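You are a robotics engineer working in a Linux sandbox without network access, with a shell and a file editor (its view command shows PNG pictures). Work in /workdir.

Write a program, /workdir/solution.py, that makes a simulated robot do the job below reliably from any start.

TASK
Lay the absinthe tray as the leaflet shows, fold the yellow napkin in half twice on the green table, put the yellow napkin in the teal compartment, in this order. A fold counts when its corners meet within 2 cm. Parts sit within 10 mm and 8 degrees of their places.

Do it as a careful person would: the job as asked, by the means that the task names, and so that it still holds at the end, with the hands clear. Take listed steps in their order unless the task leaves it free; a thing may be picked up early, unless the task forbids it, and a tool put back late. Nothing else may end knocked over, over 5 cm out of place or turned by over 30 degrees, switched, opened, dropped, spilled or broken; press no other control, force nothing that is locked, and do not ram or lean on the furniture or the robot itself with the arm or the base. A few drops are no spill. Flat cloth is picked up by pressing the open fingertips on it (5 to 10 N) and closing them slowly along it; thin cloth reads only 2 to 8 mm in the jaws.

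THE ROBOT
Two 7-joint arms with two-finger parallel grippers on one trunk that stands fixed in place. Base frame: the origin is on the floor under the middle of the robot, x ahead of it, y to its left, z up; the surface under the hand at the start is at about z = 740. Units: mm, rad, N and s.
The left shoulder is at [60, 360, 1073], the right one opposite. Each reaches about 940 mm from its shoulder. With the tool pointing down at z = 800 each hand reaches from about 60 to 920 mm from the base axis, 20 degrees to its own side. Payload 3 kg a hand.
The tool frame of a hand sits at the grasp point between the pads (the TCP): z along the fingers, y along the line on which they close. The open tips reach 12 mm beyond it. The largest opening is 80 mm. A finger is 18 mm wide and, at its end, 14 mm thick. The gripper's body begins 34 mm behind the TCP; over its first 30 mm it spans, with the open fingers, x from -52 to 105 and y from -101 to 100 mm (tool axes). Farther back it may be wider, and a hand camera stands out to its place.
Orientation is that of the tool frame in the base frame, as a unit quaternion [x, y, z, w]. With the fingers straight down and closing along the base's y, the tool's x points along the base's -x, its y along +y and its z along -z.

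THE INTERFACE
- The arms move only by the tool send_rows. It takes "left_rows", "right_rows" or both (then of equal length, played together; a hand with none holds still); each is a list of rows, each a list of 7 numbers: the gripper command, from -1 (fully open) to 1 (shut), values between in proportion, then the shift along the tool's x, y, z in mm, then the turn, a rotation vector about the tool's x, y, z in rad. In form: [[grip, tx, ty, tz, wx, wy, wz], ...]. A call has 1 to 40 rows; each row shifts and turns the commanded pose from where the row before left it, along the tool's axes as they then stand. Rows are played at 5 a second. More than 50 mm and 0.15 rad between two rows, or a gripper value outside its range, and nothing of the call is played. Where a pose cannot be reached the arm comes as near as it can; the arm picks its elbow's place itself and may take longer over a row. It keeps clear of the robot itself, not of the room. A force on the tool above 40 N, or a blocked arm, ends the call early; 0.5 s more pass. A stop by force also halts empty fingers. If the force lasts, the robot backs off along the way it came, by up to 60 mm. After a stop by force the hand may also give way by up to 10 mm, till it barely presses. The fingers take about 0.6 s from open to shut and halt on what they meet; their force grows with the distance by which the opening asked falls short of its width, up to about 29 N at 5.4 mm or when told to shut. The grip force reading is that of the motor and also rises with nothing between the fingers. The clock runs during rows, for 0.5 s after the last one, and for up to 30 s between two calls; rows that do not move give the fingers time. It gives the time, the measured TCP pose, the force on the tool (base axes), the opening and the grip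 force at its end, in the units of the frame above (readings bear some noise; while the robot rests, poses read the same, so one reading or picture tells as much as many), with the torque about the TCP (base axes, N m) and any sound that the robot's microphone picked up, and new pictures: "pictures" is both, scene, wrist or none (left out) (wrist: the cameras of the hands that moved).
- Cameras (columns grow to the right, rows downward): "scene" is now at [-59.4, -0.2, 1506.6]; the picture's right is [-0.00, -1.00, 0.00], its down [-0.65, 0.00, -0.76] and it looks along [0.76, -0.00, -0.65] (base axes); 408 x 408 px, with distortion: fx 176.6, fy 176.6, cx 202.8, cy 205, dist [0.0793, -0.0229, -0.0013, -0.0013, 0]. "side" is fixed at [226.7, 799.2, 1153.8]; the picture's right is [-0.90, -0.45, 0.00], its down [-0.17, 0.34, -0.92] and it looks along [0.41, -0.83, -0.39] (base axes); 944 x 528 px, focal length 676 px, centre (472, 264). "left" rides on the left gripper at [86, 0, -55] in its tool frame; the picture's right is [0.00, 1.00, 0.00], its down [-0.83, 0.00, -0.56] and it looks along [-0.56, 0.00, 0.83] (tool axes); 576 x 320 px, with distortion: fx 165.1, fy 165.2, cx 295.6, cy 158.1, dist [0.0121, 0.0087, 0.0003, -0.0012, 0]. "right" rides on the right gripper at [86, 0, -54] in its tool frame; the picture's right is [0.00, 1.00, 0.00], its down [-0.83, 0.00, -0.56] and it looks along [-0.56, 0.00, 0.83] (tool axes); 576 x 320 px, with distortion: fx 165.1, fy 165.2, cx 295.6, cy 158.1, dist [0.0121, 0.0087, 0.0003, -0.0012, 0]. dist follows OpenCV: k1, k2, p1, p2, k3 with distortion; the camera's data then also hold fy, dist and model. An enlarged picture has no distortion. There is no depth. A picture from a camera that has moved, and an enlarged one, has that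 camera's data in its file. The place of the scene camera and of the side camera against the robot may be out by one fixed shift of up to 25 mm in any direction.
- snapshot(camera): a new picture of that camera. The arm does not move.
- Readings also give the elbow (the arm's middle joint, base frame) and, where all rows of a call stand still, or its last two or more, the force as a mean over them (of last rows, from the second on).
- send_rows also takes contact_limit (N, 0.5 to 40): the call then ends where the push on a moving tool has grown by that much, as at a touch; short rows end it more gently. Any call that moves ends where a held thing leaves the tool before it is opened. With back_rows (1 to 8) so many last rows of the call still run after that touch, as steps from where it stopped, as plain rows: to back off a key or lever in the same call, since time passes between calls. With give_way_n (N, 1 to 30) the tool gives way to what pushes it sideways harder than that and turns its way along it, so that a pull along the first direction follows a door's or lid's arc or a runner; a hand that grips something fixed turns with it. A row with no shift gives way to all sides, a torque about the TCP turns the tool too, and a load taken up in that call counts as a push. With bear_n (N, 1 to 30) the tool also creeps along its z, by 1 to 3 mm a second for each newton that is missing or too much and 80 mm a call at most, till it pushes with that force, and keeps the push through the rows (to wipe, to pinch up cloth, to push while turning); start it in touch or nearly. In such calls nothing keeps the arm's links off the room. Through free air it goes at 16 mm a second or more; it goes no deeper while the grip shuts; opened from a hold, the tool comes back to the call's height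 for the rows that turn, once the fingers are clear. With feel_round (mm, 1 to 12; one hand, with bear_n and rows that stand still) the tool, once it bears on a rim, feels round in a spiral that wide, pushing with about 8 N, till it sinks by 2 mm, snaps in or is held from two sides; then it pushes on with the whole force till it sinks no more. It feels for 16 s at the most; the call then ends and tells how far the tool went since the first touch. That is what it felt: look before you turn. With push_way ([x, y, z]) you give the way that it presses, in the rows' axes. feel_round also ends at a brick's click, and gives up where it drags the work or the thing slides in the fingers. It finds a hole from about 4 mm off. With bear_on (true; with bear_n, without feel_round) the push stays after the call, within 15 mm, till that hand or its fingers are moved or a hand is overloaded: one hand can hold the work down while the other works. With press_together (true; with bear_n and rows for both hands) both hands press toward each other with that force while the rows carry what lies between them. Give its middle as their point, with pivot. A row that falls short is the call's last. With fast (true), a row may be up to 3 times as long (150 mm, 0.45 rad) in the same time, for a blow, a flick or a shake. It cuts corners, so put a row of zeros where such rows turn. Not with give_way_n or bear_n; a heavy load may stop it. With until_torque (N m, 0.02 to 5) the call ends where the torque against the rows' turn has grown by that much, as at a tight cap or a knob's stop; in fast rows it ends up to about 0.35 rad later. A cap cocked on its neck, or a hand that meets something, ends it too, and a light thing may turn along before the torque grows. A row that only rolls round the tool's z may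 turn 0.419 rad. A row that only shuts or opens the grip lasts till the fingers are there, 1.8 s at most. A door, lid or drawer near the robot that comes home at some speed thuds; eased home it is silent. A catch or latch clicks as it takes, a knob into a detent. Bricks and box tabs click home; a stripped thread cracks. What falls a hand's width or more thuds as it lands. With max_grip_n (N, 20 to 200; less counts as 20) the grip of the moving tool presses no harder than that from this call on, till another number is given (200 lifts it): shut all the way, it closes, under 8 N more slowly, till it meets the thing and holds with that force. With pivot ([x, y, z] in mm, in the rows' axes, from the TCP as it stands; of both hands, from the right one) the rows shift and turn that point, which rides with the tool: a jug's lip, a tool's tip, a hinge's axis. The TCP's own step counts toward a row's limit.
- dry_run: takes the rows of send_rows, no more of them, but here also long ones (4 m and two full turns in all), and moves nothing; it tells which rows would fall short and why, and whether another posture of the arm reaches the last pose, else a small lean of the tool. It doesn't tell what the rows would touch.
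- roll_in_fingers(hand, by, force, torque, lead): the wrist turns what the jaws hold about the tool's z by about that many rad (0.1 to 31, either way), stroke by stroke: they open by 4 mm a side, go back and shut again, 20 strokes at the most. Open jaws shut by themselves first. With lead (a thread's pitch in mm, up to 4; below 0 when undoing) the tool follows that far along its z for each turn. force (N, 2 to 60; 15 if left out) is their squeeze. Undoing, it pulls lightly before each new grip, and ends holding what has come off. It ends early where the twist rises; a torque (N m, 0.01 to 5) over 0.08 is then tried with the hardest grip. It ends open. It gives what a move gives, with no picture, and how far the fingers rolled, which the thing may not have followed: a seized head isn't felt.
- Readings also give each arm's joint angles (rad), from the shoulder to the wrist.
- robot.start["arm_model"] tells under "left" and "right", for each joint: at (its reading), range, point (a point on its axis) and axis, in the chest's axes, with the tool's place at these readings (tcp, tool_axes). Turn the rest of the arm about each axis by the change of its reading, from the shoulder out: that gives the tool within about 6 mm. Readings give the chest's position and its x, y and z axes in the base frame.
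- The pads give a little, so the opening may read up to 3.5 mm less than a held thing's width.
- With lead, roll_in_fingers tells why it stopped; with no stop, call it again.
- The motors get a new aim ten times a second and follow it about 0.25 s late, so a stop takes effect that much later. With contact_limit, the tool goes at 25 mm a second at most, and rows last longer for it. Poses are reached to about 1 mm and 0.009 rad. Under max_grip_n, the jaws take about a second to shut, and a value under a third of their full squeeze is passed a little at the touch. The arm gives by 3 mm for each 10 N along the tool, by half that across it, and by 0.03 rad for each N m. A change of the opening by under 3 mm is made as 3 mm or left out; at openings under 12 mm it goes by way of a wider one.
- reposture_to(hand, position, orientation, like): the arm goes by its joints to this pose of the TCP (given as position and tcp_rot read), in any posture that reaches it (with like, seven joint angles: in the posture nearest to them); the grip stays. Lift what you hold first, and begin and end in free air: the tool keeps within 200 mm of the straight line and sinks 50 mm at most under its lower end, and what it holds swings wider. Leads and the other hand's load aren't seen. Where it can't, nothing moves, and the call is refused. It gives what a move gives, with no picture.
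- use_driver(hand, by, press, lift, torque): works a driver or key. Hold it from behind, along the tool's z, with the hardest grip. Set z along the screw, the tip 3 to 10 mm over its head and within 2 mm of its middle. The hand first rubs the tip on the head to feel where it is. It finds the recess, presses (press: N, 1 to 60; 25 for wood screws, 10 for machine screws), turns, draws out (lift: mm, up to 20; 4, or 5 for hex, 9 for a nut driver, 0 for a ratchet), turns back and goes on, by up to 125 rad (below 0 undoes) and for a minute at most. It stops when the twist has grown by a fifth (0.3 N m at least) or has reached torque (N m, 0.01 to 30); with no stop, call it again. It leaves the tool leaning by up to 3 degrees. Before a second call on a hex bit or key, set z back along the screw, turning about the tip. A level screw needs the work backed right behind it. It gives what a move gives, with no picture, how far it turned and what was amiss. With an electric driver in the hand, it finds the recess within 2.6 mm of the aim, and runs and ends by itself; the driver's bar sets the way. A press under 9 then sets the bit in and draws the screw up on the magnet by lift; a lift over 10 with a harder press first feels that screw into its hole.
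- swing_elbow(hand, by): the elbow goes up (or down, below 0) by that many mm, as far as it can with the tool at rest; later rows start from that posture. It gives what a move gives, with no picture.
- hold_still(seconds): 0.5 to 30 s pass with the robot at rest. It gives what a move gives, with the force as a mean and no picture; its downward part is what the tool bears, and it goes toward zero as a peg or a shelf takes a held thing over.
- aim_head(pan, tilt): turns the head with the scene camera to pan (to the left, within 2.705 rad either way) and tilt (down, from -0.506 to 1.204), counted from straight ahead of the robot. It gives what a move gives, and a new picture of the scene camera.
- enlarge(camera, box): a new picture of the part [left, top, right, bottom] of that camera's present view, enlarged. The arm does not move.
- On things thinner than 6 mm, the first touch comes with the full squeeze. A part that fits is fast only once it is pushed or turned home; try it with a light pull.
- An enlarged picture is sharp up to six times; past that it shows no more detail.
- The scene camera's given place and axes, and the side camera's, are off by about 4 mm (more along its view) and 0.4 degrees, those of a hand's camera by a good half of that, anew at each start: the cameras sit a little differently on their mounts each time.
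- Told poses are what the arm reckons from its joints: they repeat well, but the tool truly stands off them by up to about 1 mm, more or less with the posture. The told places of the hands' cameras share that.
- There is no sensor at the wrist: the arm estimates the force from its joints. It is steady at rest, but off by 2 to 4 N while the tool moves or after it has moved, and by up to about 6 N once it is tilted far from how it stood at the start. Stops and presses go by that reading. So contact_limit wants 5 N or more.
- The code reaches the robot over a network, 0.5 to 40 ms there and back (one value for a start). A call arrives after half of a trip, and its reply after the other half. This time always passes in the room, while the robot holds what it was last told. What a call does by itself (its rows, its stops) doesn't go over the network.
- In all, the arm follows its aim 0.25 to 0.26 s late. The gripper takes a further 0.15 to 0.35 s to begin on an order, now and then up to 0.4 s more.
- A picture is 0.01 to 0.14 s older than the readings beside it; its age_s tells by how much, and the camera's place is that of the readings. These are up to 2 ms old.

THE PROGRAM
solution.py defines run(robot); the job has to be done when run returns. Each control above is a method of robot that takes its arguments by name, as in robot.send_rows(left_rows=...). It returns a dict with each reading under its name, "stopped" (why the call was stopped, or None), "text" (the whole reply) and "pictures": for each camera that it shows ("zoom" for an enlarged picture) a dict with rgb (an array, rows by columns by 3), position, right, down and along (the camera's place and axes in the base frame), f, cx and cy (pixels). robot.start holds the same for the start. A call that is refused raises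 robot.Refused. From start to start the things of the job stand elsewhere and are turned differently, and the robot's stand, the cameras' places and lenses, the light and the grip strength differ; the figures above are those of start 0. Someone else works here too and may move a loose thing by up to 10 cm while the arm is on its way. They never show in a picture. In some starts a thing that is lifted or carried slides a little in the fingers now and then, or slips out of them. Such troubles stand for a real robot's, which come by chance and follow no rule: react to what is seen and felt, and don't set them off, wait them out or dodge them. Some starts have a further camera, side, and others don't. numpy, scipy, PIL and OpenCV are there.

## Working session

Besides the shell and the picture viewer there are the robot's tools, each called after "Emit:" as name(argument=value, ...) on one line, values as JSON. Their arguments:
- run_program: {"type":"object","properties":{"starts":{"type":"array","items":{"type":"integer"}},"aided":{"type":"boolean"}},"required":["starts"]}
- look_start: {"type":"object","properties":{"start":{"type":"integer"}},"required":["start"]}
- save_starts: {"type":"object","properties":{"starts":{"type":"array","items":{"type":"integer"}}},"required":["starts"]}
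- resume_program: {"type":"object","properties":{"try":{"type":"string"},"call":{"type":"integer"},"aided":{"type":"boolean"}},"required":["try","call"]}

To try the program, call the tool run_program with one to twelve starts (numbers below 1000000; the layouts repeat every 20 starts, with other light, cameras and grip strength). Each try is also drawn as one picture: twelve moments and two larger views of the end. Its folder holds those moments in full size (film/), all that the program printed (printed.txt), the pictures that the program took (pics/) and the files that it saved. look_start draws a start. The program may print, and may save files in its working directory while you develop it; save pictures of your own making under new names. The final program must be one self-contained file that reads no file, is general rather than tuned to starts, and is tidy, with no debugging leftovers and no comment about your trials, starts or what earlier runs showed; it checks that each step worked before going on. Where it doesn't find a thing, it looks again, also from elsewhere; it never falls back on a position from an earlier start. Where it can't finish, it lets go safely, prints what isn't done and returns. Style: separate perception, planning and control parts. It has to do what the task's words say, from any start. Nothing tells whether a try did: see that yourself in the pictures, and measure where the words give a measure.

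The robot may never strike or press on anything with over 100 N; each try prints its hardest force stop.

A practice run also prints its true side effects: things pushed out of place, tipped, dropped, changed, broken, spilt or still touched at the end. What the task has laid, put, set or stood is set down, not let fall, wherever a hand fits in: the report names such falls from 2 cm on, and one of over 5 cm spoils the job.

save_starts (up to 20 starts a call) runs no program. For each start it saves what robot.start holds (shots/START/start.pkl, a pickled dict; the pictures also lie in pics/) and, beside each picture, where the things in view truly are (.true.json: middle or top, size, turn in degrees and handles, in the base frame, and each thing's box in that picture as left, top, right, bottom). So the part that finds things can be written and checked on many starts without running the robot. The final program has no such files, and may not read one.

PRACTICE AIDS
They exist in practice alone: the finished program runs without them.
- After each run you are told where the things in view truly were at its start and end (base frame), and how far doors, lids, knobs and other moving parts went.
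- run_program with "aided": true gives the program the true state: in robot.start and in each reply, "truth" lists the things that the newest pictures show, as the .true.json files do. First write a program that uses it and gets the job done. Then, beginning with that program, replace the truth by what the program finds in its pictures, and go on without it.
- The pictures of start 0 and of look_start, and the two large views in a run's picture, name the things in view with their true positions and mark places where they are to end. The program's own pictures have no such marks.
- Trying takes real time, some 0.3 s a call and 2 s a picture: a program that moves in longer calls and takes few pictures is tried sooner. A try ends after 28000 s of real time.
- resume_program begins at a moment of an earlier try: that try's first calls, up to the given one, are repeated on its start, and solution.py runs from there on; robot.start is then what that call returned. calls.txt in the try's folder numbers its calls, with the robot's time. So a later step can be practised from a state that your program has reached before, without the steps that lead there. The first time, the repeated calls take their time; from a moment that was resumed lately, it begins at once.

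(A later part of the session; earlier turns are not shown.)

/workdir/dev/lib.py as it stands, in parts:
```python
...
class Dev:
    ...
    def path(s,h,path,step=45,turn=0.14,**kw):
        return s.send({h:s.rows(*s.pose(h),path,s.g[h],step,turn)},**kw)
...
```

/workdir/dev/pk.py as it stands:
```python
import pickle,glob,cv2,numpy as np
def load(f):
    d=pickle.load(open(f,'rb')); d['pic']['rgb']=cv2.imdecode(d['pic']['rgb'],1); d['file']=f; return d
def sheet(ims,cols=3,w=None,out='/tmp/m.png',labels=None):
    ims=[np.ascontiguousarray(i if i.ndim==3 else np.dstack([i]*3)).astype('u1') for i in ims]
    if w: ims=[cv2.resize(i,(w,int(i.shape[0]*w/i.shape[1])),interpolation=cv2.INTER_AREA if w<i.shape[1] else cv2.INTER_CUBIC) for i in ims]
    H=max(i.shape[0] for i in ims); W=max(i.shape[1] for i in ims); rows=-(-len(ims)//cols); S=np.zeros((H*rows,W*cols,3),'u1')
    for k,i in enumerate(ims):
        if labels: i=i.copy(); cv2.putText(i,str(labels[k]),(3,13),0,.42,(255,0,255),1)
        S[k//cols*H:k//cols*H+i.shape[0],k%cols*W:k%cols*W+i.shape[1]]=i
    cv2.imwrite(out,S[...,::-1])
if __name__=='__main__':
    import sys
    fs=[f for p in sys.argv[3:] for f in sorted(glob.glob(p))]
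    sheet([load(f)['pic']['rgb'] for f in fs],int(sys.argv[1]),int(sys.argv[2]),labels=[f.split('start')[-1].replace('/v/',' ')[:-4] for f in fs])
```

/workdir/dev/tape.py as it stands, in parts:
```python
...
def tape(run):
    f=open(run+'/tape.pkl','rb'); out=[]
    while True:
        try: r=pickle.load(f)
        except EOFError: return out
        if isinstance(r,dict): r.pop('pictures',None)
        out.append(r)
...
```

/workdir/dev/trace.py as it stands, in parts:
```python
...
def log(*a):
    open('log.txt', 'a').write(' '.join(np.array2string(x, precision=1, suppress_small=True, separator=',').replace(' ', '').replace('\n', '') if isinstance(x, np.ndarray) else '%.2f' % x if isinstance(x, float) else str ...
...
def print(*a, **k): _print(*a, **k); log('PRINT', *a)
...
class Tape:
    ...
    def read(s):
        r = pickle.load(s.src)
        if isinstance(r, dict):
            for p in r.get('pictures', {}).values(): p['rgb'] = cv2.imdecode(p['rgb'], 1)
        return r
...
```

```bash
cd /workdir; grep -v -E '^  (see|rec) (leaflet|tray|rest|table|spoon|cube|glass|carafe)' runs/084_start798/log.txt | cut -c1-210 | head -130
```

```text
  rec saucer fit 0.89 err [-0.5,-0.5,0.,0.] cpu 0.59 #12
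PLAN carafe right cost 2.1 spot None yaw 75 pitch 20 rel roll 0 spin 195 cpu 0.4 #16
  stays tray best 0.61 [2.4,0.6,0.,-0.7] open 27.30 #27
LAID carafe misfit 0.17 true [1.5,-0.7,0.,0.] t 65.00 #33
PLAN saucer right cost 5.0 spot None yaw 90 pitch 0 rel roll 36 spin 120 cpu 0.4 #33
  STOP right None [-2.7,-0.9,-3.3] [383.3,245.6,878.7,1.6,-0.,0.4] [0.6,0.7,0.6,1.7,-1.,0.9,0.2] [] #34
  see saucer 1 35 fit 0.96 err [0.3,0.7,0.,0.] moved 1 #37
  see saucer 1 35 fit 0.83 err [-0.3,-0.,0.,0.] moved 1 #39
  STOP right stopped in row 4 (right hand): the force on the tool changed by as muc [0.4,0.2,1.6] [386.6,247.2,762.7,1.6,0.,0.4] [1.1,0.8,-0.,1.7,-0.7,0.5,0.1] [] #41
  STOP right stopped in row 4 (right hand): the held thing left the tool; the comma [-0.2,-0.2,-31.7] [386.4,246.9,800.9,1.6,0.,0.4] [1.1,0.8,0.,1.7,-0.7,0.6,0.1] [] #43
PRINT Looking again: stopped in row 4 (right hand): the held thing left the tool; the commanded pose is now the measured one #44
  see saucer 8 12 fit 0.90 err [0.6,0.1,0.,0.] moved 0 #61
  rec saucer fit 0.90 err [0.7,-0.,0.,0.] cpu 0.04 #61
PLAN saucer right cost 6.1 spot None yaw 30 pitch 0 rel roll -36 spin 195 cpu 0.4 #61
  see saucer 1 35 fit 0.97 err [0.5,0.2,0.,0.] moved 0 #67
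  see saucer 1 35 fit 0.83 err [0.7,0.3,0.,0.] moved 0 #69
  STOP right stopped in row 5 (right hand): the held thing left the tool; the comma [-0.9,0.4,-24.6] [464.3,201.8,806.9,0.5,-0.,-0.4] [0.5,0.8,0.5,1.7,0.1,0.5,0.2] [] #73
PRINT Looking again: stopped in row 5 (right hand): the held thing left the tool; the commanded pose is now the measured one #74
  see saucer 8 12 fit 0.90 err [-0.3,0.2,0.,0.] moved 2 #90
  rec saucer fit 0.90 err [-1.3,2.3,0.,0.] cpu 0.04 #90
PLAN saucer right cost 6.2 spot None yaw 135 pitch 0 rel roll 36 spin 120 cpu 0.4 #90
  see saucer 1 35 fit 0.97 err [-0.1,0.7,0.,0.] moved 2 #97
  see saucer 1 35 fit 0.82 err [-0.2,0.4,0.,0.] moved 0 #99
  STOP right stopped in row 4 (right hand): the force on the tool changed by as muc [0.5,-0.2,1.6] [403.2,208.,762.7,2.4,-0.,0.4] [1.1,0.8,-0.1,1.9,-0.5,0.1,-0.8] [] #101
  STOP right stopped in row 5 (right hand): the held thing left the tool; the comma [-0.3,-0.2,-21.8] [402.9,208.7,810.7,2.4,-0.,0.4] [1.,0.7,-0.,2.,-0.5,0.1,-0.9] [] #103
PRINT Looking again: stopped in row 5 (right hand): the held thing left the tool; the commanded pose is now the measured one #104
  see saucer 8 12 fit 0.88 err [0.7,-0.5,0.,0.] moved 4 #121
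  rec saucer fit 0.88 err [2.8,2.4,0.,0.] cpu 0.04 #121
PLAN saucer right cost 6.2 spot None yaw -15 pitch 0 rel roll -36 spin 195 cpu 0.3 #121
  see saucer 1 35 fit 0.96 err [0.8,0.1,0.,0.] moved 3 #128
  see saucer 1 35 fit 0.80 err [1.2,-0.3,0.,0.] moved 1 #130
  STOP right stopped in row 4 (right hand): the force on the tool changed by as muc [0.3,-0.4,1.4] [424.9,191.6,762.5,-0.3,-0.,-0.4] [0.8,0.8,0.2,2.,0.,0.1,1.1] [] #132
  STOP right stopped in row 4 (right hand): the held thing left the tool; the comma [-0.1,-0.1,-33.7] [424.6,191.5,798.6,-0.3,0.,-0.4] [0.7,0.7,0.2,2.,0.,0.1,1.1] [] #134
PRINT Looking again: stopped in row 4 (right hand): the held thing left the tool; the commanded pose is now the measured one #135
  see saucer 8 12 fit 0.90 err [0.3,-1.1,0.,0.] moved 1 #150
  rec saucer fit 0.90 err [0.2,-0.3,0.,0.] cpu 0.04 #150
PLAN saucer right cost 6.3 spot None yaw -180 pitch 0 rel roll 36 spin 120 cpu 0.5 #150
  see saucer 1 35 fit 0.96 err [0.3,-0.4,0.,0.] moved 0 #158
  see saucer 1 35 fit 0.80 err [0.1,-0.2,0.,0.] moved 0 #160
  STOP right stopped in row 4 (right hand): the force on the tool changed by as muc [-0.1,0.3,1.6] [438.,190.6,762.7,3.1,-0.,0.4] [0.6,0.8,0.3,1.9,0.,0.2,-2.4] [] #162
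  STOP right stopped in row 4 (right hand): the held thing left the tool; the comma [-0.2,-0.1,-39.6] [438.5,190.6,792.9,3.1,-0.,0.4] [0.6,0.7,0.4,1.9,0.,0.2,-2.3] [] #164
PRINT Looking again: stopped in row 4 (right hand): the held thing left the tool; the commanded pose is now the measured one #165
  see saucer 8 12 fit 0.91 err [0.7,-0.2,0.,0.] moved 1 #179
  rec saucer fit 0.91 err [1.1,-1.2,0.,0.] cpu 0.04 #179
PLAN saucer right cost 8.0 spot None yaw 90 pitch 0 rel roll 36 spin 120 cpu 0.4 #179
  see saucer 1 35 fit 0.97 err [0.9,0.7,0.,0.] moved 2 #186
  see saucer 1 35 fit 0.84 err [0.9,0.1,0.,0.] moved 1 #188
  STOP right stopped in row 4 (right hand): the force on the tool changed by as muc [0.,0.5,1.6] [385.4,244.6,762.7,1.6,0.,0.4] [1.1,0.8,0.,1.7,-0.7,0.6,0.1] [] #190
  STOP right stopped in row 7 (right hand): the held thing left the tool; the comma [-0.7,0.,-11.3] [384.8,244.6,821.4,1.6,0.,0.4] [1.1,0.7,0.1,1.7,-0.7,0.6,0.1] [] #192
PRINT Looking again: stopped in row 7 (right hand): the held thing left the tool; the commanded pose is now the measured one #193
  see saucer 8 12 fit 0.90 err [0.4,-0.7,0.,-0.] moved 6 #210
  rec saucer fit 0.90 err [0.4,-0.7,0.,-0.] cpu 0.04 #210
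PLAN saucer right cost 6.0 spot None yaw -120 pitch 0 rel roll -36 spin 195 cpu 0.4 #210
  see saucer 1 35 fit 0.97 err [0.5,-0.2,0.,-0.] moved 1 #217
  see saucer 1 35 fit 0.80 err [0.6,-0.1,0.,-0.] moved 0 #219
  STOP right stopped in row 4 (right hand): the force on the tool changed by as muc [-0.2,0.9,1.5] [386.9,274.,762.6,4.2,-0.,-0.4] [1.1,1.,0.1,1.4,-0.6,0.9,-2.6] [] #221
  STOP right stopped in row 5 (right hand): the held thing left the tool; the comma [-0.6,0.1,-21.7] [386.4,273.8,810.7,4.2,-0.,-0.4] [1.1,0.9,0.2,1.4,-0.6,1.,-2.7] [] #223
PRINT Looking again: stopped in row 5 (right hand): the held thing left the tool; the commanded pose is now the measured one #224
  see saucer 8 12 fit 0.90 err [-0.4,-0.3,0.,-0.] moved 4 #241
  rec saucer fit 0.90 err [2.6,-3.1,0.,-0.] cpu 0.04 #241
PLAN saucer right cost 8.7 spot None yaw 60 pitch 0 rel roll 36 spin 120 cpu 0.4 #241
  see saucer 1 35 fit 0.96 err [0.1,0.3,0.,-0.] moved 4 #248
  see saucer 1 35 fit 0.85 err [0.1,0.,0.,-0.] moved 0 #250
  STOP right stopped in row 4 (right hand): the force on the tool changed by as muc [-0.1,0.1,1.4] [384.6,276.4,762.5,1.1,0.,0.4] [1.1,1.,0.,1.4,-0.5,0.9,0.5] [] #252
  STOP right stopped in row 5 (right hand): the held thing left the tool; the comma [-0.1,0.5,-24.4] [384.5,276.8,808.,1.1,0.,0.4] [1.1,0.9,0.1,1.4,-0.5,0.9,0.5] [] #254
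PRINT Looking again: stopped in row 5 (right hand): the held thing left the tool; the commanded pose is now the measured one #255
  see saucer 8 12 fit 0.91 err [0.8,-1.1,0.,-0.] moved 3 #272
  rec saucer fit 0.91 err [3.1,-3.,0.,-0.] cpu 0.04 #272
PLAN saucer right cost 8.8 spot None yaw -120 pitch 0 rel roll -36 spin 195 cpu 0.4 #272
  see saucer 1 35 fit 0.97 err [0.6,-0.3,0.,-0.] moved 4 #280
  see saucer 1 35 fit 0.80 err [0.7,0.1,0.,-0.] moved 0 #282
  STOP right stopped in row 4 (right hand): the force on the tool changed by as muc [0.3,0.8,1.6] [382.5,280.2,762.7,4.2,-0.,-0.4] [1.1,1.,0.,1.4,-0.5,0.9,-2.7] [] #284
  STOP right stopped in row 4 (right hand): the held thing left the tool; the comma [-0.6,-0.3,-37.9] [382.,279.7,794.6,4.2,0.,-0.4] [1.1,0.9,0.1,1.4,-0.5,1.,-2.7] [] #286
PRINT Looking again: stopped in row 4 (right hand): the held thing left the tool; the commanded pose is now the measured one #287
  see saucer 8 12 fit 0.90 err [-0.,-0.5,0.,0.] moved 1 #303
  rec saucer fit 0.90 err [-0.3,0.1,0.,0.] cpu 0.04 #303
PLAN saucer right cost 11.0 spot None yaw 105 pitch 0 rel roll 36 spin 120 cpu 0.4 #303
  see saucer 1 35 fit 0.97 err [0.1,0.8,0.,0.] moved 1 #310
  see saucer 1 35 fit 0.84 err [0.,0.4,0.,0.] moved 0 #312
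  STOP right stopped in row 4 (right hand): the force on the tool changed by as muc [0.1,1.3,1.4] [377.4,241.1,762.5,1.8,0.,0.4] [1.2,0.8,-0.1,1.8,-0.6,0.4,-0.2] [] #314
  STOP right stopped in row 4 (right hand): the held thing left the tool; the comma [-0.2,-0.5,-35.7] [377.3,239.7,797.1,1.8,0.,0.4] [1.2,0.7,-0.1,1.8,-0.6,0.4,-0.2] [] #316
PRINT Looking again: stopped in row 4 (right hand): the held thing left the tool; the commanded pose is now the measured one #317
  see saucer 8 12 fit 0.89 err [0.1,-0.8,0.,0.] moved 1 #334
  rec saucer fit 0.89 err [0.,0.4,0.,0.] cpu 0.04 #334
PLAN saucer right cost 11.4 spot None yaw 60 pitch 0 rel roll 36 spin 120 cpu 0.4 #334
  see saucer 1 35 fit 0.96 err [0.5,0.8,0.,0.] moved 1 #341
  see saucer 1 35 fit 0.84 err [-0.1,0.6,0.,0.] moved 1 #343
  STOP right stopped in row 5 (right hand): the held thing left the tool; the comma [0.1,0.4,-21.2] [382.,280.3,810.4,1.,-0.,0.4] [1.2,0.9,0.,1.4,-0.5,1.,0.4] [] #347
PRINT Looking again: stopped in row 5 (right hand): the held thing left the tool; the commanded pose is now the measured one #348
  see saucer 8 12 fit 0.92 err [-0.,-0.1,0.,0.] moved 4 #365
  rec saucer fit 0.92 err [3.9,-1.4,0.,0.] cpu 0.04 #365
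PLAN saucer right cost 11.6 spot None yaw -120 pitch 0 rel roll -36 spin 195 cpu 0.4 #365
  see saucer 1 35 fit 0.97 err [0.6,0.5,0.,0.] moved 4 #373
  see saucer 1 35 fit 0.79 err [0.4,0.8,0.,0.] moved 0 #375
  STOP right stopped in row 5 (right hand): the held thing left the tool; the comma [-0.1,-0.7,-26.5] [378.6,281.2,804.6,4.2,0.,-0.4] [1.2,0.9,0.,1.4,-0.5,1.,-2.7] [] #379
PRINT Looking again: stopped in row 5 (right hand): the held thing left the tool; the commanded pose is now the measured one #380
  see saucer 8 12 fit 0.89 err [-0.,-0.1,0.,0.] moved 3 #396
  rec saucer fit 0.89 err [2.4,-1.2,0.,0.] cpu 0.04 #396
PLAN saucer right cost 12.3 spot None yaw 150 pitch 0 rel roll 36 spin 120 cpu 0.8 #396
  see saucer 1 35 fit 0.96 err [-0.1,0.7,0.,0.] moved 3 #403
  see saucer 1 35 fit 0.80 err [0.4,0.5,0.,0.] moved 1 #405
  STOP right stopped in row 4 (right hand): the force on the tool changed by as muc [0.,-0.3,1.6] [396.2,211.7,762.7,2.6,0.,0.4] [0.9,0.8,0.1,2.,-0.4,0.,-1.3] [] #407
PRINT Looking again: the saucer is not in the fingers #409
  see saucer 8 12 fit 0.91 err [-0.4,-0.2,0.,0.] moved 1 #425
  rec saucer fit 0.91 err [0.4,-0.5,0.,0.] cpu 0.04 #425
PLAN saucer right cost 14.0 spot None yaw 105 pitch 0 rel roll 36 spin 120 cpu 1.2 #425
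  see saucer 1 35 fit 0.97 err [0.6,0.4,0.,0.] moved 1 #432
  see saucer 1 35 fit 0.85 err [0.6,-0.,0.,0.] moved 0 #434
  STOP right stopped in row 4 (right hand): the force on the tool changed by as muc [0.3,-0.9,1.3] [372.2,243.5,762.4,1.8,-0.,0.4] [1.2,0.8,-0.1,1.8,-0.6,0.4,-0.1] [] #436
  STOP right stopped in row 5 (right hand): the held thing left the tool; the comma [-0.2,0.6,-26.5] [372.,244.2,806.,1.8,0.,0.4] [1.2,0.7,-0.1,1.8,-0.6,0.4,-0.2] [] #438
PRINT Looking again: stopped in row 5 (right hand): the held thing left the tool; the commanded pose is now the measured one #439
  see saucer 8 12 fit 0.91 err [0.5,-0.3,0.,0.] moved 3 #456
  rec saucer fit 0.91 err [1.6,2.,0.,0.] cpu 0.04 #456
PLAN saucer right cost 14.3 spot None yaw 60 pitch 0 rel roll 36 spin 120 cpu 1.4 #456
  see saucer 1 35 fit 0.96 err [0.2,0.5,0.,0.] moved 2 #463
  see saucer 1 35 fit 0.84 err [0.5,0.3,0.,0.] moved 0 #465
  STOP right stopped in row 4 (right hand): the force on the tool changed by as muc [0.9,0.4,1.6] [376.9,283.,762.7,1.,-0.,0.4] [1.2,1.,-0.,1.3,-0.5,0.9,0.5] [] #467
  STOP right stopped in row 4 (right hand): the held thing left the tool; the comma [-0.5,-0.7,-32.9] [376.2,282.3,799.7,1.,-0.,0.4] [1.2,0.9,-0.,1.4,-0.5,1.,0.4] [] #469
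PRINT Looking again: stopped in row 4 (right hand): the held thing left the tool; the commanded pose is now the measured one #470
  see saucer 8 12 fit 0.90 err [0.9,-0.1,0.,0.] moved 1 #487
  rec saucer fit 0.90 err [1.5,-0.7,0.,0.] cpu 0.04 #487
PLAN saucer right cost 14.5 spot None yaw -120 pitch 0 rel roll -36 spin 195 cpu 1.4 #487
  see saucer 1 35 fit 0.97 err [0.7,0.2,0.,0.] moved 1 #494
  see saucer 1 35 fit 0.80 err [0.1,0.6,0.,0.] moved 1 #496
  STOP right stopped in row 4 (right hand): the force on the tool changed by as muc [-0.9,0.,1.5] [373.8,283.9,762.6,4.2,0.,-0.4] [1.2,1.,0.,1.3,-0.5,0.9,-2.7] [] #498
  STOP right stopped in row 3 (right hand): the held thing left the tool; the comma [0.,-0.1,-41.9] [374.8,283.8,790.6,4.2,0.,-0.4] [1.2,0.9,0.1,1.4,-0.5,1.,-2.7] [] #500
PRINT Looking again: stopped in row 3 (right hand): the held thing left the tool; the commanded pose is now the measured one #501
  see saucer 8 12 fit 0.91 err [-0.5,-0.6,0.,0.] moved 1 #516
  rec saucer fit 0.91 err [0.1,-0.4,0.,0.] cpu 0.04 #516
PLAN saucer right cost 15.1 spot None yaw 30 pitch 0 rel roll -36 spin 195 cpu 1.3 #516
```

```bash
cd /workdir; cat dev/tape.py; for f in runs/084*/log.txt runs/081*/log.txt; do echo "$f $(grep -E '^PLAN|left the tool' $f | awk '/^PLAN/{n=$2" "$3" p"$(NF-9); next} /STOP/{print n" row"$6}' | sort | uniq -c | xargs)  saucer-open: $(grep -E '(stays|HASMOVED) tray' $f | awk '{print $(NF-1)}' | xargs)"; done
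```

```text
import pickle,re,sys,glob,numpy as np
np.set_printoptions(precision=1,suppress=True,linewidth=200)
def tape(run):
    f=open(run+'/tape.pkl','rb'); out=[]
    while True:
        try: r=pickle.load(f)
        except EOFError: return out
        if isinstance(r,dict): r.pop('pictures',None)
        out.append(r)
def marks(run,pat): return [int(l.rsplit('#',1)[1]) for l in open(run+'/log.txt') if re.search(pat,l)]
runs/084_start780/log.txt   saucer-open: 27.00 3.40
runs/084_start781/log.txt 1 saucer right ppitch row4 1 saucer right ppitch row5  saucer-open: 26.80 3.60
runs/084_start786/log.txt   saucer-open: 22.40
runs/084_start787/log.txt 1 saucer right ppitch row4  saucer-open: 27.30 2.70
runs/084_start789/log.txt   saucer-open: 27.40 2.80
runs/084_start791/log.txt 1 saucer right ppitch row5  saucer-open: 27.40 2.80
runs/084_start792/log.txt 1 saucer right ppitch row37  saucer-open: 27.60
runs/084_start794/log.txt 2 saucer right ppitch row4 3 saucer right ppitch row5  saucer-open: 27.50 2.90
runs/084_start795/log.txt   saucer-open: 27.30 2.80
runs/084_start796/log.txt   saucer-open: 27.10 3.00
runs/084_start798/log.txt 1 saucer right ppitch row3 6 saucer right ppitch row4 7 saucer right ppitch row5 1 saucer right ppitch row7 1 spoon left ppitch row14 1 spoon right ppitch row8  saucer-open: 27.30 3.50
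runs/084_start799/log.txt   saucer-open: 27.20 2.70
runs/081_start742/log.txt   saucer-open: 27.30 2.60
runs/081_start743/log.txt 2 saucer right ppitch row4  saucer-open: 26.90 2.70
runs/081_start746/log.txt 1 saucer right ppitch row5  saucer-open: 27.60 3.90
runs/081_start748/log.txt   saucer-open: 26.80 2.60
runs/081_start750/log.txt 2 saucer right ppitch row4 1 saucer right ppitch row5 1 saucer right ppitch row6 1 saucer right ppitch row7  saucer-open: 27.30 2.70
runs/081_start751/log.txt 1 carafe right ppitch row6  saucer-open: 27.60 3.00
runs/081_start752/log.txt   saucer-open: 
runs/081_start753/log.txt 1 saucer right ppitch row4 2 saucer right ppitch row6  saucer-open: 27.00 4.00
runs/081_start755/log.txt 1 saucer right ppitch row4  saucer-open: 27.20 2.80
runs/081_start756/log.txt 1 saucer right ppitch row4  saucer-open: 27.00 2.50
runs/081_start757/log.txt 1 saucer right ppitch row6 1 spoon left ppitch row1  saucer-open: 27.00 3.50
runs/081_start758/log.txt   saucer-open: 27.10 3.00
```

```bash
cd /workdir; cat > /tmp/q.py <<'E'
import sys,glob,re; sys.path.insert(0,'dev')
from tape import *
for run in sorted(glob.glob('runs/084*'))+sorted(glob.glob('runs/081*')):
    T=tape(run); L=open(run+'/log.txt').read().split('\n'); out=[]
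    plans=[(int(l.rsplit('#',1)[1]),l.split()[1],l.split()[2]) for l in L if l.startswith('PLAN')]+[(10**6,'','')]
    for (a,n,h),(b,_,_) in zip(plans,plans[1:]):
        if n!='saucer': continue
        for i in range(a,min(b,len(T)-1)):
            r=T[i]
            if isinstance(r,dict) and h+'_opening' in r and r[h+'_opening']<16 and r[h+'_position'][2]<775:
                s=T[i+1]; out.append('z%.1f o%.1f f%.0f Fz%.1f->%s o%.1f'%(r[h+'_position'][2],r[h+'_opening'],r[h+'_finger_force'],r[h+'_contact_force'][2],'SLIP' if s.get('stopped') else 'ok',s.get(h+'_opening',-1))); break
    print(run[-3:],' | '.join(out[:7]))
E
python3 /tmp/q.py; grep -l -i saucer dev/*.py | xargs; python3 - <<'E'
import json,glob
for t in json.load(open(glob.glob('/workdir/shots/0/pics/*scene.true.json')[0])) if glob.glob('/workdir/shots/0/pics/*scene.true.json') else []:
    if 'saucer' in str(t): print(t)
E
```

```text
780 z761.9 o6.6 f21 Fz1.5->ok o3.4
781 z762.6 o7.2 f6 Fz0.3->SLIP o0.0 | z762.2 o6.4 f4 Fz0.9->SLIP o0.0 | z762.8 o7.2 f28 Fz3.1->ok o4.0
786 
787 z762.5 o7.5 f4 Fz1.9->SLIP o0.0 | z762.6 o5.4 f25 Fz2.8->ok o2.7
789 z762.6 o5.3 f29 Fz1.0->ok o2.8
791 z762.8 o7.3 f6 Fz2.3->SLIP o0.0 | z763.4 o5.3 f28 Fz2.2->ok o2.8
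792 z763.1 o5.4 f24 Fz1.6->ok o2.8
794 z762.4 o6.2 f2 Fz0.8->SLIP o0.0 | z762.4 o7.4 f2 Fz0.8->SLIP o0.0 | z761.5 o8.5 f6 Fz0.5->SLIP o0.0 | z761.1 o8.6 f6 Fz2.5->SLIP o0.0 | z762.4 o7.4 f5 Fz0.5->SLIP o0.0 | z762.6 o5.6 f17 Fz1.2->ok o2.9
795 z763.2 o5.3 f22 Fz1.1->ok o2.8
796 z761.9 o5.6 f20 Fz2.0->ok o3.0
798 z762.6 o7.8 f4 Fz0.8->SLIP o0.0 | z761.5 o8.6 f5 Fz0.4->SLIP o0.0 | z762.5 o8.2 f6 Fz1.7->SLIP o0.0 | z762.3 o8.2 f4 Fz-0.9->SLIP o0.0 | z762.5 o7.0 f2 Fz0.5->SLIP o0.0 | z762.7 o7.8 f5 Fz-0.6->SLIP o0.0 | z762.4 o8.2 f5 Fz1.0->SLIP o0.0
799 z763.0 o4.9 f39 Fz2.5->ok o2.7
742 z762.6 o5.2 f31 Fz1.0->ok o2.6
743 z762.8 o6.6 f3 Fz0.7->SLIP o0.0 | z762.2 o6.6 f3 Fz1.5->SLIP o0.0 | z763.0 o5.5 f24 Fz2.8->ok o2.7
746 z761.0 o8.6 f7 Fz-0.5->SLIP o0.0 | z762.5 o7.2 f22 Fz0.5->ok o3.9
748 z763.1 o5.1 f45 Fz1.8->ok o2.6
750 z762.5 o8.1 f4 Fz0.9->SLIP o0.0 | z761.9 o8.4 f3 Fz1.3->SLIP o0.0 | z761.9 o8.4 f7 Fz0.4->SLIP o0.0 | z761.0 o8.7 f5 Fz1.4->SLIP o0.0 | z761.5 o8.7 f5 Fz1.8->SLIP o0.0 | z761.9 o6.6 f3 Fz-0.7->ok o2.7
751 z762.2 o7.5 f7 Fz1.7->ok o3.3
752 
753 z763.2 o8.0 f9 Fz1.0->SLIP o0.0 | z763.0 o7.0 f3 Fz2.6->SLIP o0.0 | z762.0 o8.8 f11 Fz3.0->SLIP o0.0 | z761.2 o8.8 f29 Fz4.8->ok o4.0
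755 z761.1 o7.2 f3 Fz0.6->SLIP o0.0 | z762.9 o5.6 f24 Fz2.9->ok o2.8
756 z763.0 o5.5 f32 Fz0.9->ok o5.3
757 z762.3 o7.5 f7 Fz0.8->SLIP o0.0 | z762.7 o7.0 f19 Fz0.9->ok o3.5
758 z762.4 o7.3 f19 Fz0.5->ok o3.6
dev/aided_eyes.py dev/base081.py dev/e1.py dev/p1.py dev/plan_test.py dev/prof.py dev/t_held.py dev/t_re.py dev/t_sp.py dev/t_surv.py dev/trace.py
```

```bash
cd /workdir; cat > /tmp/q.py <<'E'
import sys,glob,re; sys.path.insert(0,'dev')
from tape import *
for run,rng in (('runs/084_start798',range(39,46)),('runs/084_start798',range(69,76))):
    T=tape(run)
    for i in rng:
        r=T[i]
        if isinstance(r,dict) and 'right_opening' in r: print(i,r['time_s'],np.array(r['right_position']),r['right_opening'],r['right_finger_force'],r['right_contact_force'],r.get('stopped'))
print(T[42]['text']); print(T[43]['text'])
E
python3 /tmp/q.py; sed -n 38,45p runs/084_start798/calls.txt | cut -c1-700
```

```text
40 77.9 [386.1 247.3 780.6] 30.0 0.0 [0.0, 1.3, 1.5] None
41 79.5 [386.6 247.2 762.7] 30.0 0.1 [0.4, 0.3, 1.0] stopped in row 4 (right hand): the force on the tool changed by as much as was asked; the commanded pose now lies on the row's line, as far along as the tool got
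42 86.6 [386.6 247.1 762.6] 7.8 3.5 [0.3, 0.1, 0.8] None
43 87.8 [386.4 246.9 800.9] 0.0 15.3 [0.5, -0.4, -0.7] stopped in row 4 (right hand): the held thing left the tool; the commanded pose is now the measured one
44 89.3 [386.5 246.9 800.7] 0.0 15.2 [0.4, -0.8, -0.4] None
45 91.2 [387.1 246.8 940. ] 0.0 15.6 [1.1, -0.5, -1.3] None
70 128.4 [465.1 202.4 779.8] 30.0 0.1 [1.3, -1.9, 0.3] None
71 129.7 [465.4 201.9 762.8] 30.0 0.1 [0.5, -1.3, 3.1] None
72 136.8 [465.2 201.4 761.5] 8.6 5.0 [0.9, -1.3, 0.4] None
73 138.2 [464.3 201.8 806.9] 0.0 16.2 [0.7, -0.1, -1.5] stopped in row 5 (right hand): the held thing left the tool; the commanded pose is now the measured one
74 139.7 [464.4 201.8 806.8] 0.0 16.3 [1.0, 0.1, -0.9] None
75 141.6 [464.1 201.4 939.6] 0.0 16.0 [0.6, 0.0, -0.4] None
time_s: 86.6
left_position: [341.1, 680.4, 1082.5]
left_tcp_rot: [0.002, 1.0, 0.003, 0.003]
left_contact_force: [0.4, -1.8, -0.4]
left_mean force: [0.48, -1.83, -0.39]
left_ft_torque: [0.35, 0.01, -0.02]
left_opening: 80.0
left_finger_force: 0.0
left_joint angles: [-0.66, -0.387, -0.176, 2.442, -0.077, 1.075, -0.792]
left_elbow: [16.0, 344.0, 1395.9]
right_position: [386.6, 247.1, 762.6]
right_tcp_rot: [0.697, -0.691, 0.135, -0.136]
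right_contact_force: [0.3, 0.1, 0.8]
right_mean force: [0.41, 0.24, 0.73]
right_ft_torque: [0.17, -0.19, -0.14]
right_opening: 7.8
right_finger_force: 3.5
right_joint angles: [1.114, 0.838, -0.005, 1.684, -0.693, 0.546, 0.117]
right_elbow: [189.1, -99.9, 1222.9]
right joints allow a turn about the tool's z of: [2.967, -4.014]
chest position: [-0.1, 0.1, 1073.1]
chest axes: [[1.0, 0.0, 0.0], [0.0, 1.0, 0.0], [0.0, 0.0, 1.0]]
head pan, tilt: [-0.007, 0.922]
time_s: 87.8
left_position: [341.1, 680.4, 1082.5]
left_tcp_rot: [0.002, 1.0, 0.002, 0.003]
left_contact_force: [0.4, -1.7, -0.3]
left_ft_torque: [0.35, 0.01, -0.01]
left_opening: 80.0
left_finger_force: 0.1
left_joint angles: [-0.66, -0.387, -0.176, 2.442, -0.077, 1.075, -0.792]
left_elbow: [16.0, 344.0, 1395.9]
right_position: [386.4, 246.9, 800.9]
right_tcp_rot: [0.697, -0.691, 0.134, -0.137]
right_contact_force: [0.5, -0.4, -0.7]
right_ft_torque: [0.18, -0.18, -0.02]
right_opening: 0.0
right_finger_force: 15.3
right_joint angles: [1.1, 0.754, 0.016, 1.724, -0.674, 0.585, 0.084]
right_elbow: [183.9, -113.1, 1247.2]
right joints allow a turn about the tool's z of: [2.967, -3.84]
chest position: [-0.1, 0.1, 1073.1]
chest axes: [[1.0, 0.0, 0.0], [0.0, 1.0, 0.0], [0.0, 0.0, 1.0]]
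head pan, tilt: [-0.007, 0.922]
stopped in row 4 (right hand): the held thing left the tool; the commanded pose is now the measured one
38 76.9 s send_rows
39 77.0 s enlarge
40 77.9 s send_rows
41 79.5 s send_rows
42 86.6 s send_rows
43 87.8 s send_rows
44 89.3 s send_rows
45 91.2 s send_rows
```

```bash
cd /workdir; cat > /tmp/q.py <<'E'
import sys,glob,re; sys.path.insert(0,'dev')
from tape import *
W=dict(carafe=(20,34),glass=(60,76),spoon=(5,15),cube=(11,21))
for run in sorted(glob.glob('runs/084*'))+sorted(glob.glob('runs/081*')):
    T=tape(run); L=open(run+'/log.txt').read().split('\n'); out=[]
    plans=[(int(l.rsplit('#',1)[1]),l.split()[1],l.split()[2]) for l in L if l.startswith('PLAN')]+[(10**6,'','')]
    for (a,n,h),(b,_,_) in zip(plans,plans[1:]):
        if n=='saucer': continue
        seq=[]
        for i in range(a,min(b,len(T)-1,a+30)):
            r=T[i]
            if isinstance(r,dict) and h+'_opening' in r and W[n][0]-3<r[h+'_opening']<W[n][1] and r[h+'_finger_force']>.8: seq.append((r[h+'_opening'],r[h+'_finger_force']))
            if isinstance(r,dict) and 'left the tool' in str(r.get('stopped')): seq.append((0,0)); break
        if seq: out.append('%s%s %.1f/%.0f>%.1f/%.0f'%(n[:3],h[0].upper(),*seq[0],*seq[-1]))
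    print(run[-3:],' | '.join(out[:12]))
E
python3 /tmp/q.py
```

```text
780 carL 27.0/26>27.0/27 | carR 27.0/27>27.0/27 | glaL 72.2/27>72.0/27 | glaR 72.3/27>72.3/27 | spoR 9.4/27>9.4/27 | cubR 15.4/27>15.4/27
781 carL 26.8/36>26.8/37 | carR 26.8/36>26.8/36 | glaR 70.8/36>70.8/37 | spoL 9.2/38>9.2/37 | spoR 8.8/37>8.8/37 | cubL 15.2/37>15.2/37 | cubR 15.2/37>15.2/37
786 carL 27.1/26>22.4/27
787 carL 27.3/30>27.3/30 | glaL 70.5/30>70.5/30 | spoL 9.0/30>9.0/30 | cubL 15.3/30>15.3/30
789 carL 27.4/28>27.4/29 | glaL 70.8/29>70.8/28 | spoL 9.0/28>9.0/29 | spoR 9.0/29>9.0/29 | cubR 15.4/29>15.4/29
791 carL 26.9/28>26.9/28 | carR 27.4/28>27.4/28 | glaL 72.5/28>72.5/28 | glaR 72.5/28>72.5/28 | spoL 9.2/28>9.2/28 | spoR 9.0/28>9.0/28 | cubR 15.4/28>15.4/28
792 carR 27.6/32>27.6/32
794 carR 27.5/20>27.5/21 | glaR 71.4/21>71.4/21 | spoR 9.4/20>9.4/21 | cubL 15.5/21>15.5/22 | cubR 15.5/21>15.5/21
795 carL 27.3/22>27.3/21 | carR 27.3/21>27.3/21 | glaR 72.2/22>72.2/21 | spoL 9.0/21>9.0/22 | spoR 8.4/18>8.4/19
796 carR 27.1/20>27.1/20 | glaR 72.6/20>72.6/20 | spoR 9.6/19>9.6/19 | cubR 15.5/20>15.5/20
798 carR 27.3/20>27.3/20 | glaL 71.4/20>71.4/20 | glaR 70.6/20>69.0/21 | spoL 9.4/20>0.0/0 | spoR 9.4/18>0.0/0 | spoR 9.4/20>9.4/21 | cubR 15.6/21>15.6/21
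799 carL 27.0/39>27.0/39 | carR 27.2/39>27.2/39 | glaL 70.9/39>70.9/39 | spoL 9.1/39>9.1/39 | cubL 15.2/39>15.2/39
742 carL 27.3/31>27.3/31 | glaL 70.2/30>70.2/32 | spoL 9.0/31>9.0/31 | cubL 15.4/31>15.1/31
743 carL 26.9/25>26.9/25 | glaR 71.8/25>71.8/25 | spoL 9.4/25>9.4/25 | spoR 9.0/25>9.0/24 | cubR 15.2/25>15.2/25
746 carL 27.6/29>27.6/29 | glaL 70.9/29>70.9/29 | spoL 9.4/29>9.4/29 | spoR 9.0/30>8.8/29 | cubL 15.3/29>15.3/29
748 carL 26.8/44>26.8/44 | carR 26.8/43>26.8/44 | glaL 72.6/44>72.6/44 | glaR 70.4/44>70.2/43 | spoL 9.0/44>9.0/44 | spoR 8.8/44>8.8/44 | cubR 15.0/44>15.0/43
750 carR 27.3/21>27.3/21 | glaL 71.4/21>71.4/22 | glaR 72.3/22>72.3/22 | spoR 9.3/21>9.3/22 | cubR 15.6/22>15.6/22
751 carL 27.0/31>27.0/31 | carR 27.0/30>0.0/0 | carR 27.6/31>27.6/31 | glaL 73.5/31>73.5/31 | glaR 73.2/30>73.2/32 | spoL 9.0/31>9.0/31 | spoR 9.0/31>9.0/31 | cubR 15.3/31>15.3/31
752 
753 carL 27.0/28>27.0/28 | glaR 71.8/28>71.8/29 | spoL 9.2/30>9.2/29 | spoR 9.0/29>9.0/29 | cubL 15.5/29>15.5/29 | cubR 15.5/29>15.5/29
755 carL 27.2/24>27.2/24 | carR 27.2/24>27.2/23 | glaR 72.0/23>72.0/24 | spoL 8.8/24>8.8/24 | spoR 8.4/24>8.4/24
756 carR 27.0/37>27.0/38 | glaR 72.6/38>72.6/37 | spoR 9.3/38>9.3/38 | cubR 15.4/38>15.4/38
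757 carL 27.0/25>27.0/25 | glaL 70.5/26>70.5/26 | spoL 9.3/26>9.3/26 | spoL 8.7/17>0.0/0 | spoL 9.0/26>8.7/26 | cubL 15.4/26>15.4/26
758 carR 27.4/25>27.1/24
```

```bash
cd /workdir; grep -v -E '^  (see|rec) (leaflet|tray|rest|table|cube|glass|carafe|saucer) (8 12|fit)' runs/084_start795/log.txt | grep -A22 'LAID glass' | cut -c1-230; echo; grep -v -E '^  (see|rec) (leaflet|tray|rest|table|cube|glass|carafe|spoon) (8 12|fit)' runs/084_start792/log.txt | cut -c1-230 | sed -n 1,60p
```

```text
LAID glass misfit 0.23 true [-1.1,0.2,0.,0.] t 176.70 #85
PLAN spoon left cost 1.9 spot [692.6,0.,741.,0.] yaw -165 pitch 0 rel roll 0 spin 0 cpu 2.5 #85
  see spoon 1 35 fit 0.83 err [-0.7,-0.6,0.,-0.4] moved 2 #89
  see spoon 1 35 fit 0.65 err [0.3,-0.1,0.,-0.5] moved 1 #91
PLAN spoon right cost 2.8 spot None yaw -180 pitch 10 rel roll 0 spin 0 cpu 0.3 #101
  see spoon 1 35 fit 0.82 err [0.6,0.1,0.,-0.2] moved 1 #104
  see spoon 1 35 fit 0.79 err [0.8,-0.4,0.,-0.3] moved 1 #106
  stays glass best 0.17 [47.2,109.8,0.,-0.] open 8.40 #112
  MISS spoon 1 14 fit 0.14 err [52.9,-63.1,137.,39.4] moved 14 #118
  MISS spoon 2 14 fit 0.16 err [52.9,-62.4,137.,38.7] moved 13 #120
  MISS spoon 3 14 fit 0.16 err [52.9,-62.3,137.,38.6] moved 13 #122
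PRINT Looking again: the spoon is not where it was put #122
  MISS spoon 8 12 fit 0.10 err [48.9,-42.7,137.,16.9] moved 10 #135
  rec spoon fit 0.38 err [1.,-6.3,5.,-5.4] cpu 2.12 #135
PRINT Looking again: no way to bring the spoon to its place #135
  see spoon 8 12 fit 0.41 err [1.7,-4.8,5.,-3.4] moved 2 #149
  rec spoon fit 0.41 err [1.7,-4.8,5.,-3.4] cpu 0.08 #149
PRINT Looking again: no way to bring the spoon to its place #149
  see spoon 8 12 fit 0.40 err [1.2,-5.8,5.,-4.3] moved 1 #167
  rec spoon fit 0.40 err [1.7,-4.8,5.,-3.4] cpu 0.08 #167
PRINT Looking again: no way to bring the spoon to its place #167
  see spoon 8 12 fit 0.41 err [1.2,-6.3,5.,-5.] moved 2 #185
  rec spoon fit 0.41 err [1.7,-4.8,5.,-3.4] cpu 0.08 #185

  rec saucer fit 0.93 err [0.,1.1,0.,0.] cpu 0.59 #12
  see tray 1 10 fit 0.79 err [0.,0.7,0.,-0.1] moved 1 #16
PLAN carafe right cost 1.2 spot None yaw 75 pitch 10 rel roll 0 spin 15 cpu 0.4 #16
  see carafe 1 35 fit 0.75 err [0.2,-1.,0.,0.] moved 1 #19
  see carafe 1 35 fit 0.69 err [0.9,0.4,0.,0.] moved 2 #21
  stays tray best 0.46 [0.4,-1.,0.,-0.8] open 27.60 #27
  STOP right stopped in row 8 (right hand): the force on the tool changed by as muc [-0.3,0.2,0.3] [366.7,-447.5,838.3,2.5,0.2,-0.] [-0.3,-0.1,0.,2.9,0.1,0.5,-2.9] [] #29
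  see carafe 1 14 fit 0.66 err [-0.4,-0.3,0.,0.] moved 1 #33
LAID carafe misfit 0.08 true [0.7,-1.8,0.,-0.] t 66.90 #33
PLAN saucer right cost 4.8 spot None yaw -120 pitch 0 rel roll -36 spin 225 cpu 0.4 #33
  see saucer 1 35 fit 0.96 err [0.8,-0.1,0.,0.] moved 1 #37
  see saucer 1 35 fit 0.81 err [0.6,-0.7,0.,0.] moved 1 #39
  STOP right stopped in row 4 (right hand): the force on the tool changed by as muc [-1.,0.8,1.7] [299.1,228.4,762.8,4.2,0.,-0.4] [1.2,0.8,0.,1.7,-0.6,0.8,-2.5] [] #41
  STOP right stopped in row 37 (right hand): the held thing left the tool; the comm [-7.5,28.2,91.7] [419.4,-550.8,917.2,0.,-0.,-0.6] [0.2,0.1,-0.9,2.4,0.6,1.2,-1.1] [] #44
PRINT Looking again: stopped in row 37 (right hand): the held thing left the tool; the commanded pose is now the measured one #45
  MISS saucer 8 12 fit 0.02 err [-125.8,699.2,-2.,0.] moved 18 #62
  rec saucer fit 0.51 err [-5.5,4.9,4.,0.] cpu 0.63 #62
PLAN saucer right cost 6.5 spot None yaw 135 pitch 0 rel roll -36 spin 225 cpu 0.3 #62
  see saucer 1 35 fit 0.59 err [4.,0.1,4.,0.] moved 11 #68
  MISS saucer 1 35 fit 0.32 err [0.5,-3.6,4.,0.] moved 5 #70
PRINT Looking again: the saucer is not where it was #70
  see saucer 8 12 fit 0.50 err [-4.3,5.2,4.,0.] moved 10 #84
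  rec saucer fit 0.50 err [-4.3,5.2,4.,0.] cpu 0.04 #84
PLAN saucer right cost 7.2 spot None yaw -30 pitch 0 rel roll 36 spin 120 cpu 0.6 #84
  see saucer 1 35 fit 0.55 err [-0.7,4.6,4.,0.] moved 4 #90
  see saucer 1 35 fit 0.37 err [-3.2,2.6,4.,0.] moved 3 #92
  STOP right stopped in row 4 (right hand): the force on the tool passed its limit  [0.5,1.2,8.9] [492.5,-430.8,776.,-0.5,-0.,0.4] [-0.1,0.4,-0.,2.4,-0.6,0.6,1.] [] #94
  STOP right stopped in row 3 (right hand): the force on the tool changed by as muc [0.7,1.5,8.7] [492.7,-430.5,775.8,-0.5,-0.,0.4] [-0.1,0.4,-0.,2.4,-0.6,0.6,1.] [] #95
PRINT Looking again: the fingers met something over the saucer #95
  MISS saucer 8 12 fit 0.48 err [-7.4,5.3,4.,-0.] moved 8 #110
  rec saucer fit 0.48 err [-7.5,5.3,4.,-0.] cpu 0.66 #110
PLAN saucer right cost 8.6 spot None yaw 15 pitch 0 rel roll -36 spin 225 cpu 0.2 #110
  see saucer 1 35 fit 0.51 err [-5.1,-4.6,4.,-0.] moved 10 #114
  see saucer 1 35 fit 0.45 err [-5.6,-7.2,4.,-0.] moved 3 #116
PLAN saucer right cost 10.5 spot None yaw 135 pitch 0 rel roll 36 spin 120 cpu 0.6 #116
  see saucer 1 35 fit 0.54 err [-1.,-7.2,4.,-0.] moved 5 #120
  see saucer 1 35 fit 0.44 err [0.1,-8.4,4.,-0.] moved 2 #122
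  STOP right stopped in row 4 (right hand): the force on the tool changed by as muc [-0.3,-0.2,4.3] [428.7,-531.7,771.4,2.4,-0.,0.4] [-1.6,0.6,0.8,2.7,-0.6,0.,-2.7] [] #124
  STOP right stopped in row 2 (right hand): the force on the tool changed by as muc [-0.5,-0.3,4.2] [428.5,-531.8,771.3,2.4,-0.,0.4] [-1.6,0.6,0.8,2.7,-0.6,0.,-2.7] [] #125
PRINT Looking again: the fingers met something over the saucer #125
  see saucer 8 12 fit 0.51 err [-4.,6.2,4.,-0.] moved 15 #142
  rec saucer fit 0.51 err [-4.,6.2,4.,-0.] cpu 0.04 #142
PLAN saucer right cost 8.8 spot None yaw 30 pitch 0 rel roll -36 spin 225 cpu 0.2 #142
  see saucer 1 35 fit 0.50 err [-3.1,-5.6,4.,-0.] moved 12 #147
  see saucer 1 35 fit 0.45 err [-3.3,-7.9,4.,-0.] moved 2 #149
PLAN saucer right cost 11.5 spot None yaw 75 pitch 0 rel roll -36 spin 225 cpu 0.7 #149
  see saucer 1 35 fit 0.56 err [1.7,-5.6,4.,-0.] moved 5 #151
  see saucer 1 35 fit 0.44 err [3.3,-5.9,4.,-0.] moved 2 #153
  STOP right stopped in row 2 (right hand): the force on the tool changed by as muc [0.9,-0.,17.8] [520.9,-505.5,784.9,1.3,0.,-0.4] [-0.4,0.5,0.,2.1,-0.,0.9,-1.6] [] #155
  STOP right stopped in row 2 (right hand): the force on the tool changed by as muc [1.1,-0.1,17.8] [521.1,-505.6,784.9,1.3,0.,-0.4] [-0.4,0.5,0.1,2.1,-0.,0.9,-1.6] [] #156
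PRINT Looking again: the fingers met something over the saucer #156
  see saucer 8 12 fit 0.50 err [-5.4,6.1,4.,-0.] moved 15 #170
  rec saucer fit 0.50 err [-5.4,6.1,4.,-0.] cpu 0.04 #170
PLAN saucer right cost 8.8 spot None yaw 30 pitch 0 rel roll -36 spin 225 cpu 0.2 #170
  see saucer 1 35 fit 0.51 err [-3.,-5.5,4.,-0.] moved 12 #176
  see saucer 1 35 fit 0.45 err [-3.1,-7.9,4.,-0.] moved 2 #178
PLAN saucer right cost 11.5 spot None yaw -45 pitch 0 rel roll 36 spin 120 cpu 0.6 #178
  see saucer 1 35 fit 0.58 err [0.,5.4,4.,-0.] moved 14 #180
PLAN saucer right cost 8.5 spot None yaw 0 pitch 0 rel roll -36 spin 225 cpu 0.1 #180
  see saucer 1 35 fit 0.51 err [-5.4,-3.,4.,-0.] moved 10 #183
```

```bash
cd /workdir; ls runs/084_start795/v | sed -n 20,50p | xargs; python3 - <<'E'
import sys,glob; sys.path.insert(0,'dev')
from pk import *
from tape import *
fs=sorted(glob.glob('runs/084_start795/v/*'))
sel=[f for f in fs[:45] if 'spoon' in f or 'hover_glass' in f]
sheet([load(f)['pic']['rgb'] for f in sel[:9]],3,520,labels=[f[-22:] for f in sel[:9]])
for f in sel[:9]:
    d=load(f); print(f[-22:],d['pose'].round(2),d['opening'],[ (t['centre'],t['yaw'],t.get('foot_top_z')) for t in d['raw'] if 'slotted' in t['name']])
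T=tape('runs/084_start795')
for i in range(106,119):
    r=T[i]
    if 'right_opening' in r: print(i,r['time_s'],np.array(r['right_position']),r['right_opening'],r['right_finger_force'],r['right_contact_force'],r.get('stopped'),[l for l in r['text'].split('\n') if 'sound' in l])
E
```

```text
019_find_glass.pkl 020_find_glass.pkl 021_hover_saucer.pkl 022_find_glass.pkl 023_find_spoon.pkl 024_find_spoon.pkl 025_find_spoon.pkl 026_find_spoon.pkl 027_hover_glass.pkl 028_find_spoon.pkl 029_find_spoon.pkl 030_find_spoon.pkl 031_survey.pkl 032_survey.pkl 033_survey.pkl 034_survey.pkl 035_survey.pkl 036_survey.pkl 037_survey.pkl 038_survey.pkl 039_survey.pkl 040_survey.pkl 041_survey.pkl 042_survey.pkl 043_survey.pkl 044_survey.pkl 045_survey.pkl 046_survey.pkl 047_survey.pkl 048_survey.pkl 049_survey.pkl
5/v/023_find_spoon.pkl [651.  333.8 886.7  -2.9  -0.   -0. ] 30.1 [([689.0, 346.0, 760.0], -164.0, [758.0, 762.0])]
5/v/024_find_spoon.pkl [649.5 334.9 800.9  -2.9  -0.    0. ] 30.1 [([689.0, 346.0, 760.0], -164.0, [758.0, 762.0])]
5/v/025_find_spoon.pkl [653.6   0.  869.9   3.1   0.2   0. ] 30.4 [([691.0, -1.0, 743.0], 180.0, [741.0, 745.0])]
5/v/026_find_spoon.pkl [652.8  -1.1 784.1   3.1   0.2  -0. ] 30.4 [([691.0, -1.0, 743.0], 180.0, [741.0, 745.0])]
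/v/027_hover_glass.pkl [ 861.  -428.1  927.7    0.8    0.2   -0. ] 8.4 [([843.0, -447.0, 913.0], 46.0, [907.0, 919.0])]
5/v/028_find_spoon.pkl [ 860.7 -428.4  964.2    0.8    0.2   -0. ] 60.5 [([789.0, -404.0, 760.0], 20.0, [741.0, 780.0])]
5/v/029_find_spoon.pkl [ 815.8 -394.6  991.5    1.9   -0.3    0. ] 80.0 [([789.0, -404.0, 760.0], 20.0, [741.0, 780.0])]
5/v/030_find_spoon.pkl [ 772.4 -441.4  992.5    2.9   -0.3   -0. ] 80.0 [([789.0, -404.0, 760.0], 20.0, [741.0, 780.0])]
107 233.1 [652.6  -0.7 767.5] 30.4 0.0 [1.2, 0.2, 0.6] None []
108 234.2 [653.4  -1.4 755.3] 30.4 0.2 [1.3, -0.1, 1.9] None []
109 237.3 [653.2  -1.5 755.4] 8.4 18.5 [1.2, 0.2, 0.3] None []
110 238.5 [652.8  -2.  784.5] 8.4 18.2 [-0.1, 0.2, 0.3] None []
111 244.1 [ 861.  -428.1  927.7] 8.4 18.9 [1.5, 0.5, -1.3] None []
113 245.2 [ 861.  -427.3  914.3] 8.4 18.4 [0.4, 0.1, 0.0] None []
114 247.4 [ 861.  -427.   892.6] 8.4 18.8 [0.2, -0.9, 0.6] None []
115 249.7 [ 861.1 -427.1  892.7] 24.5 0.0 [0.2, -0.9, 0.6] None []
116 251.3 [ 861.1 -427.9  913.9] 24.5 0.1 [0.8, 0.3, -0.5] None []
117 252.6 [ 860.7 -428.4  964.2] 60.5 0.1 [-0.4, 0.0, -0.3] None []
```

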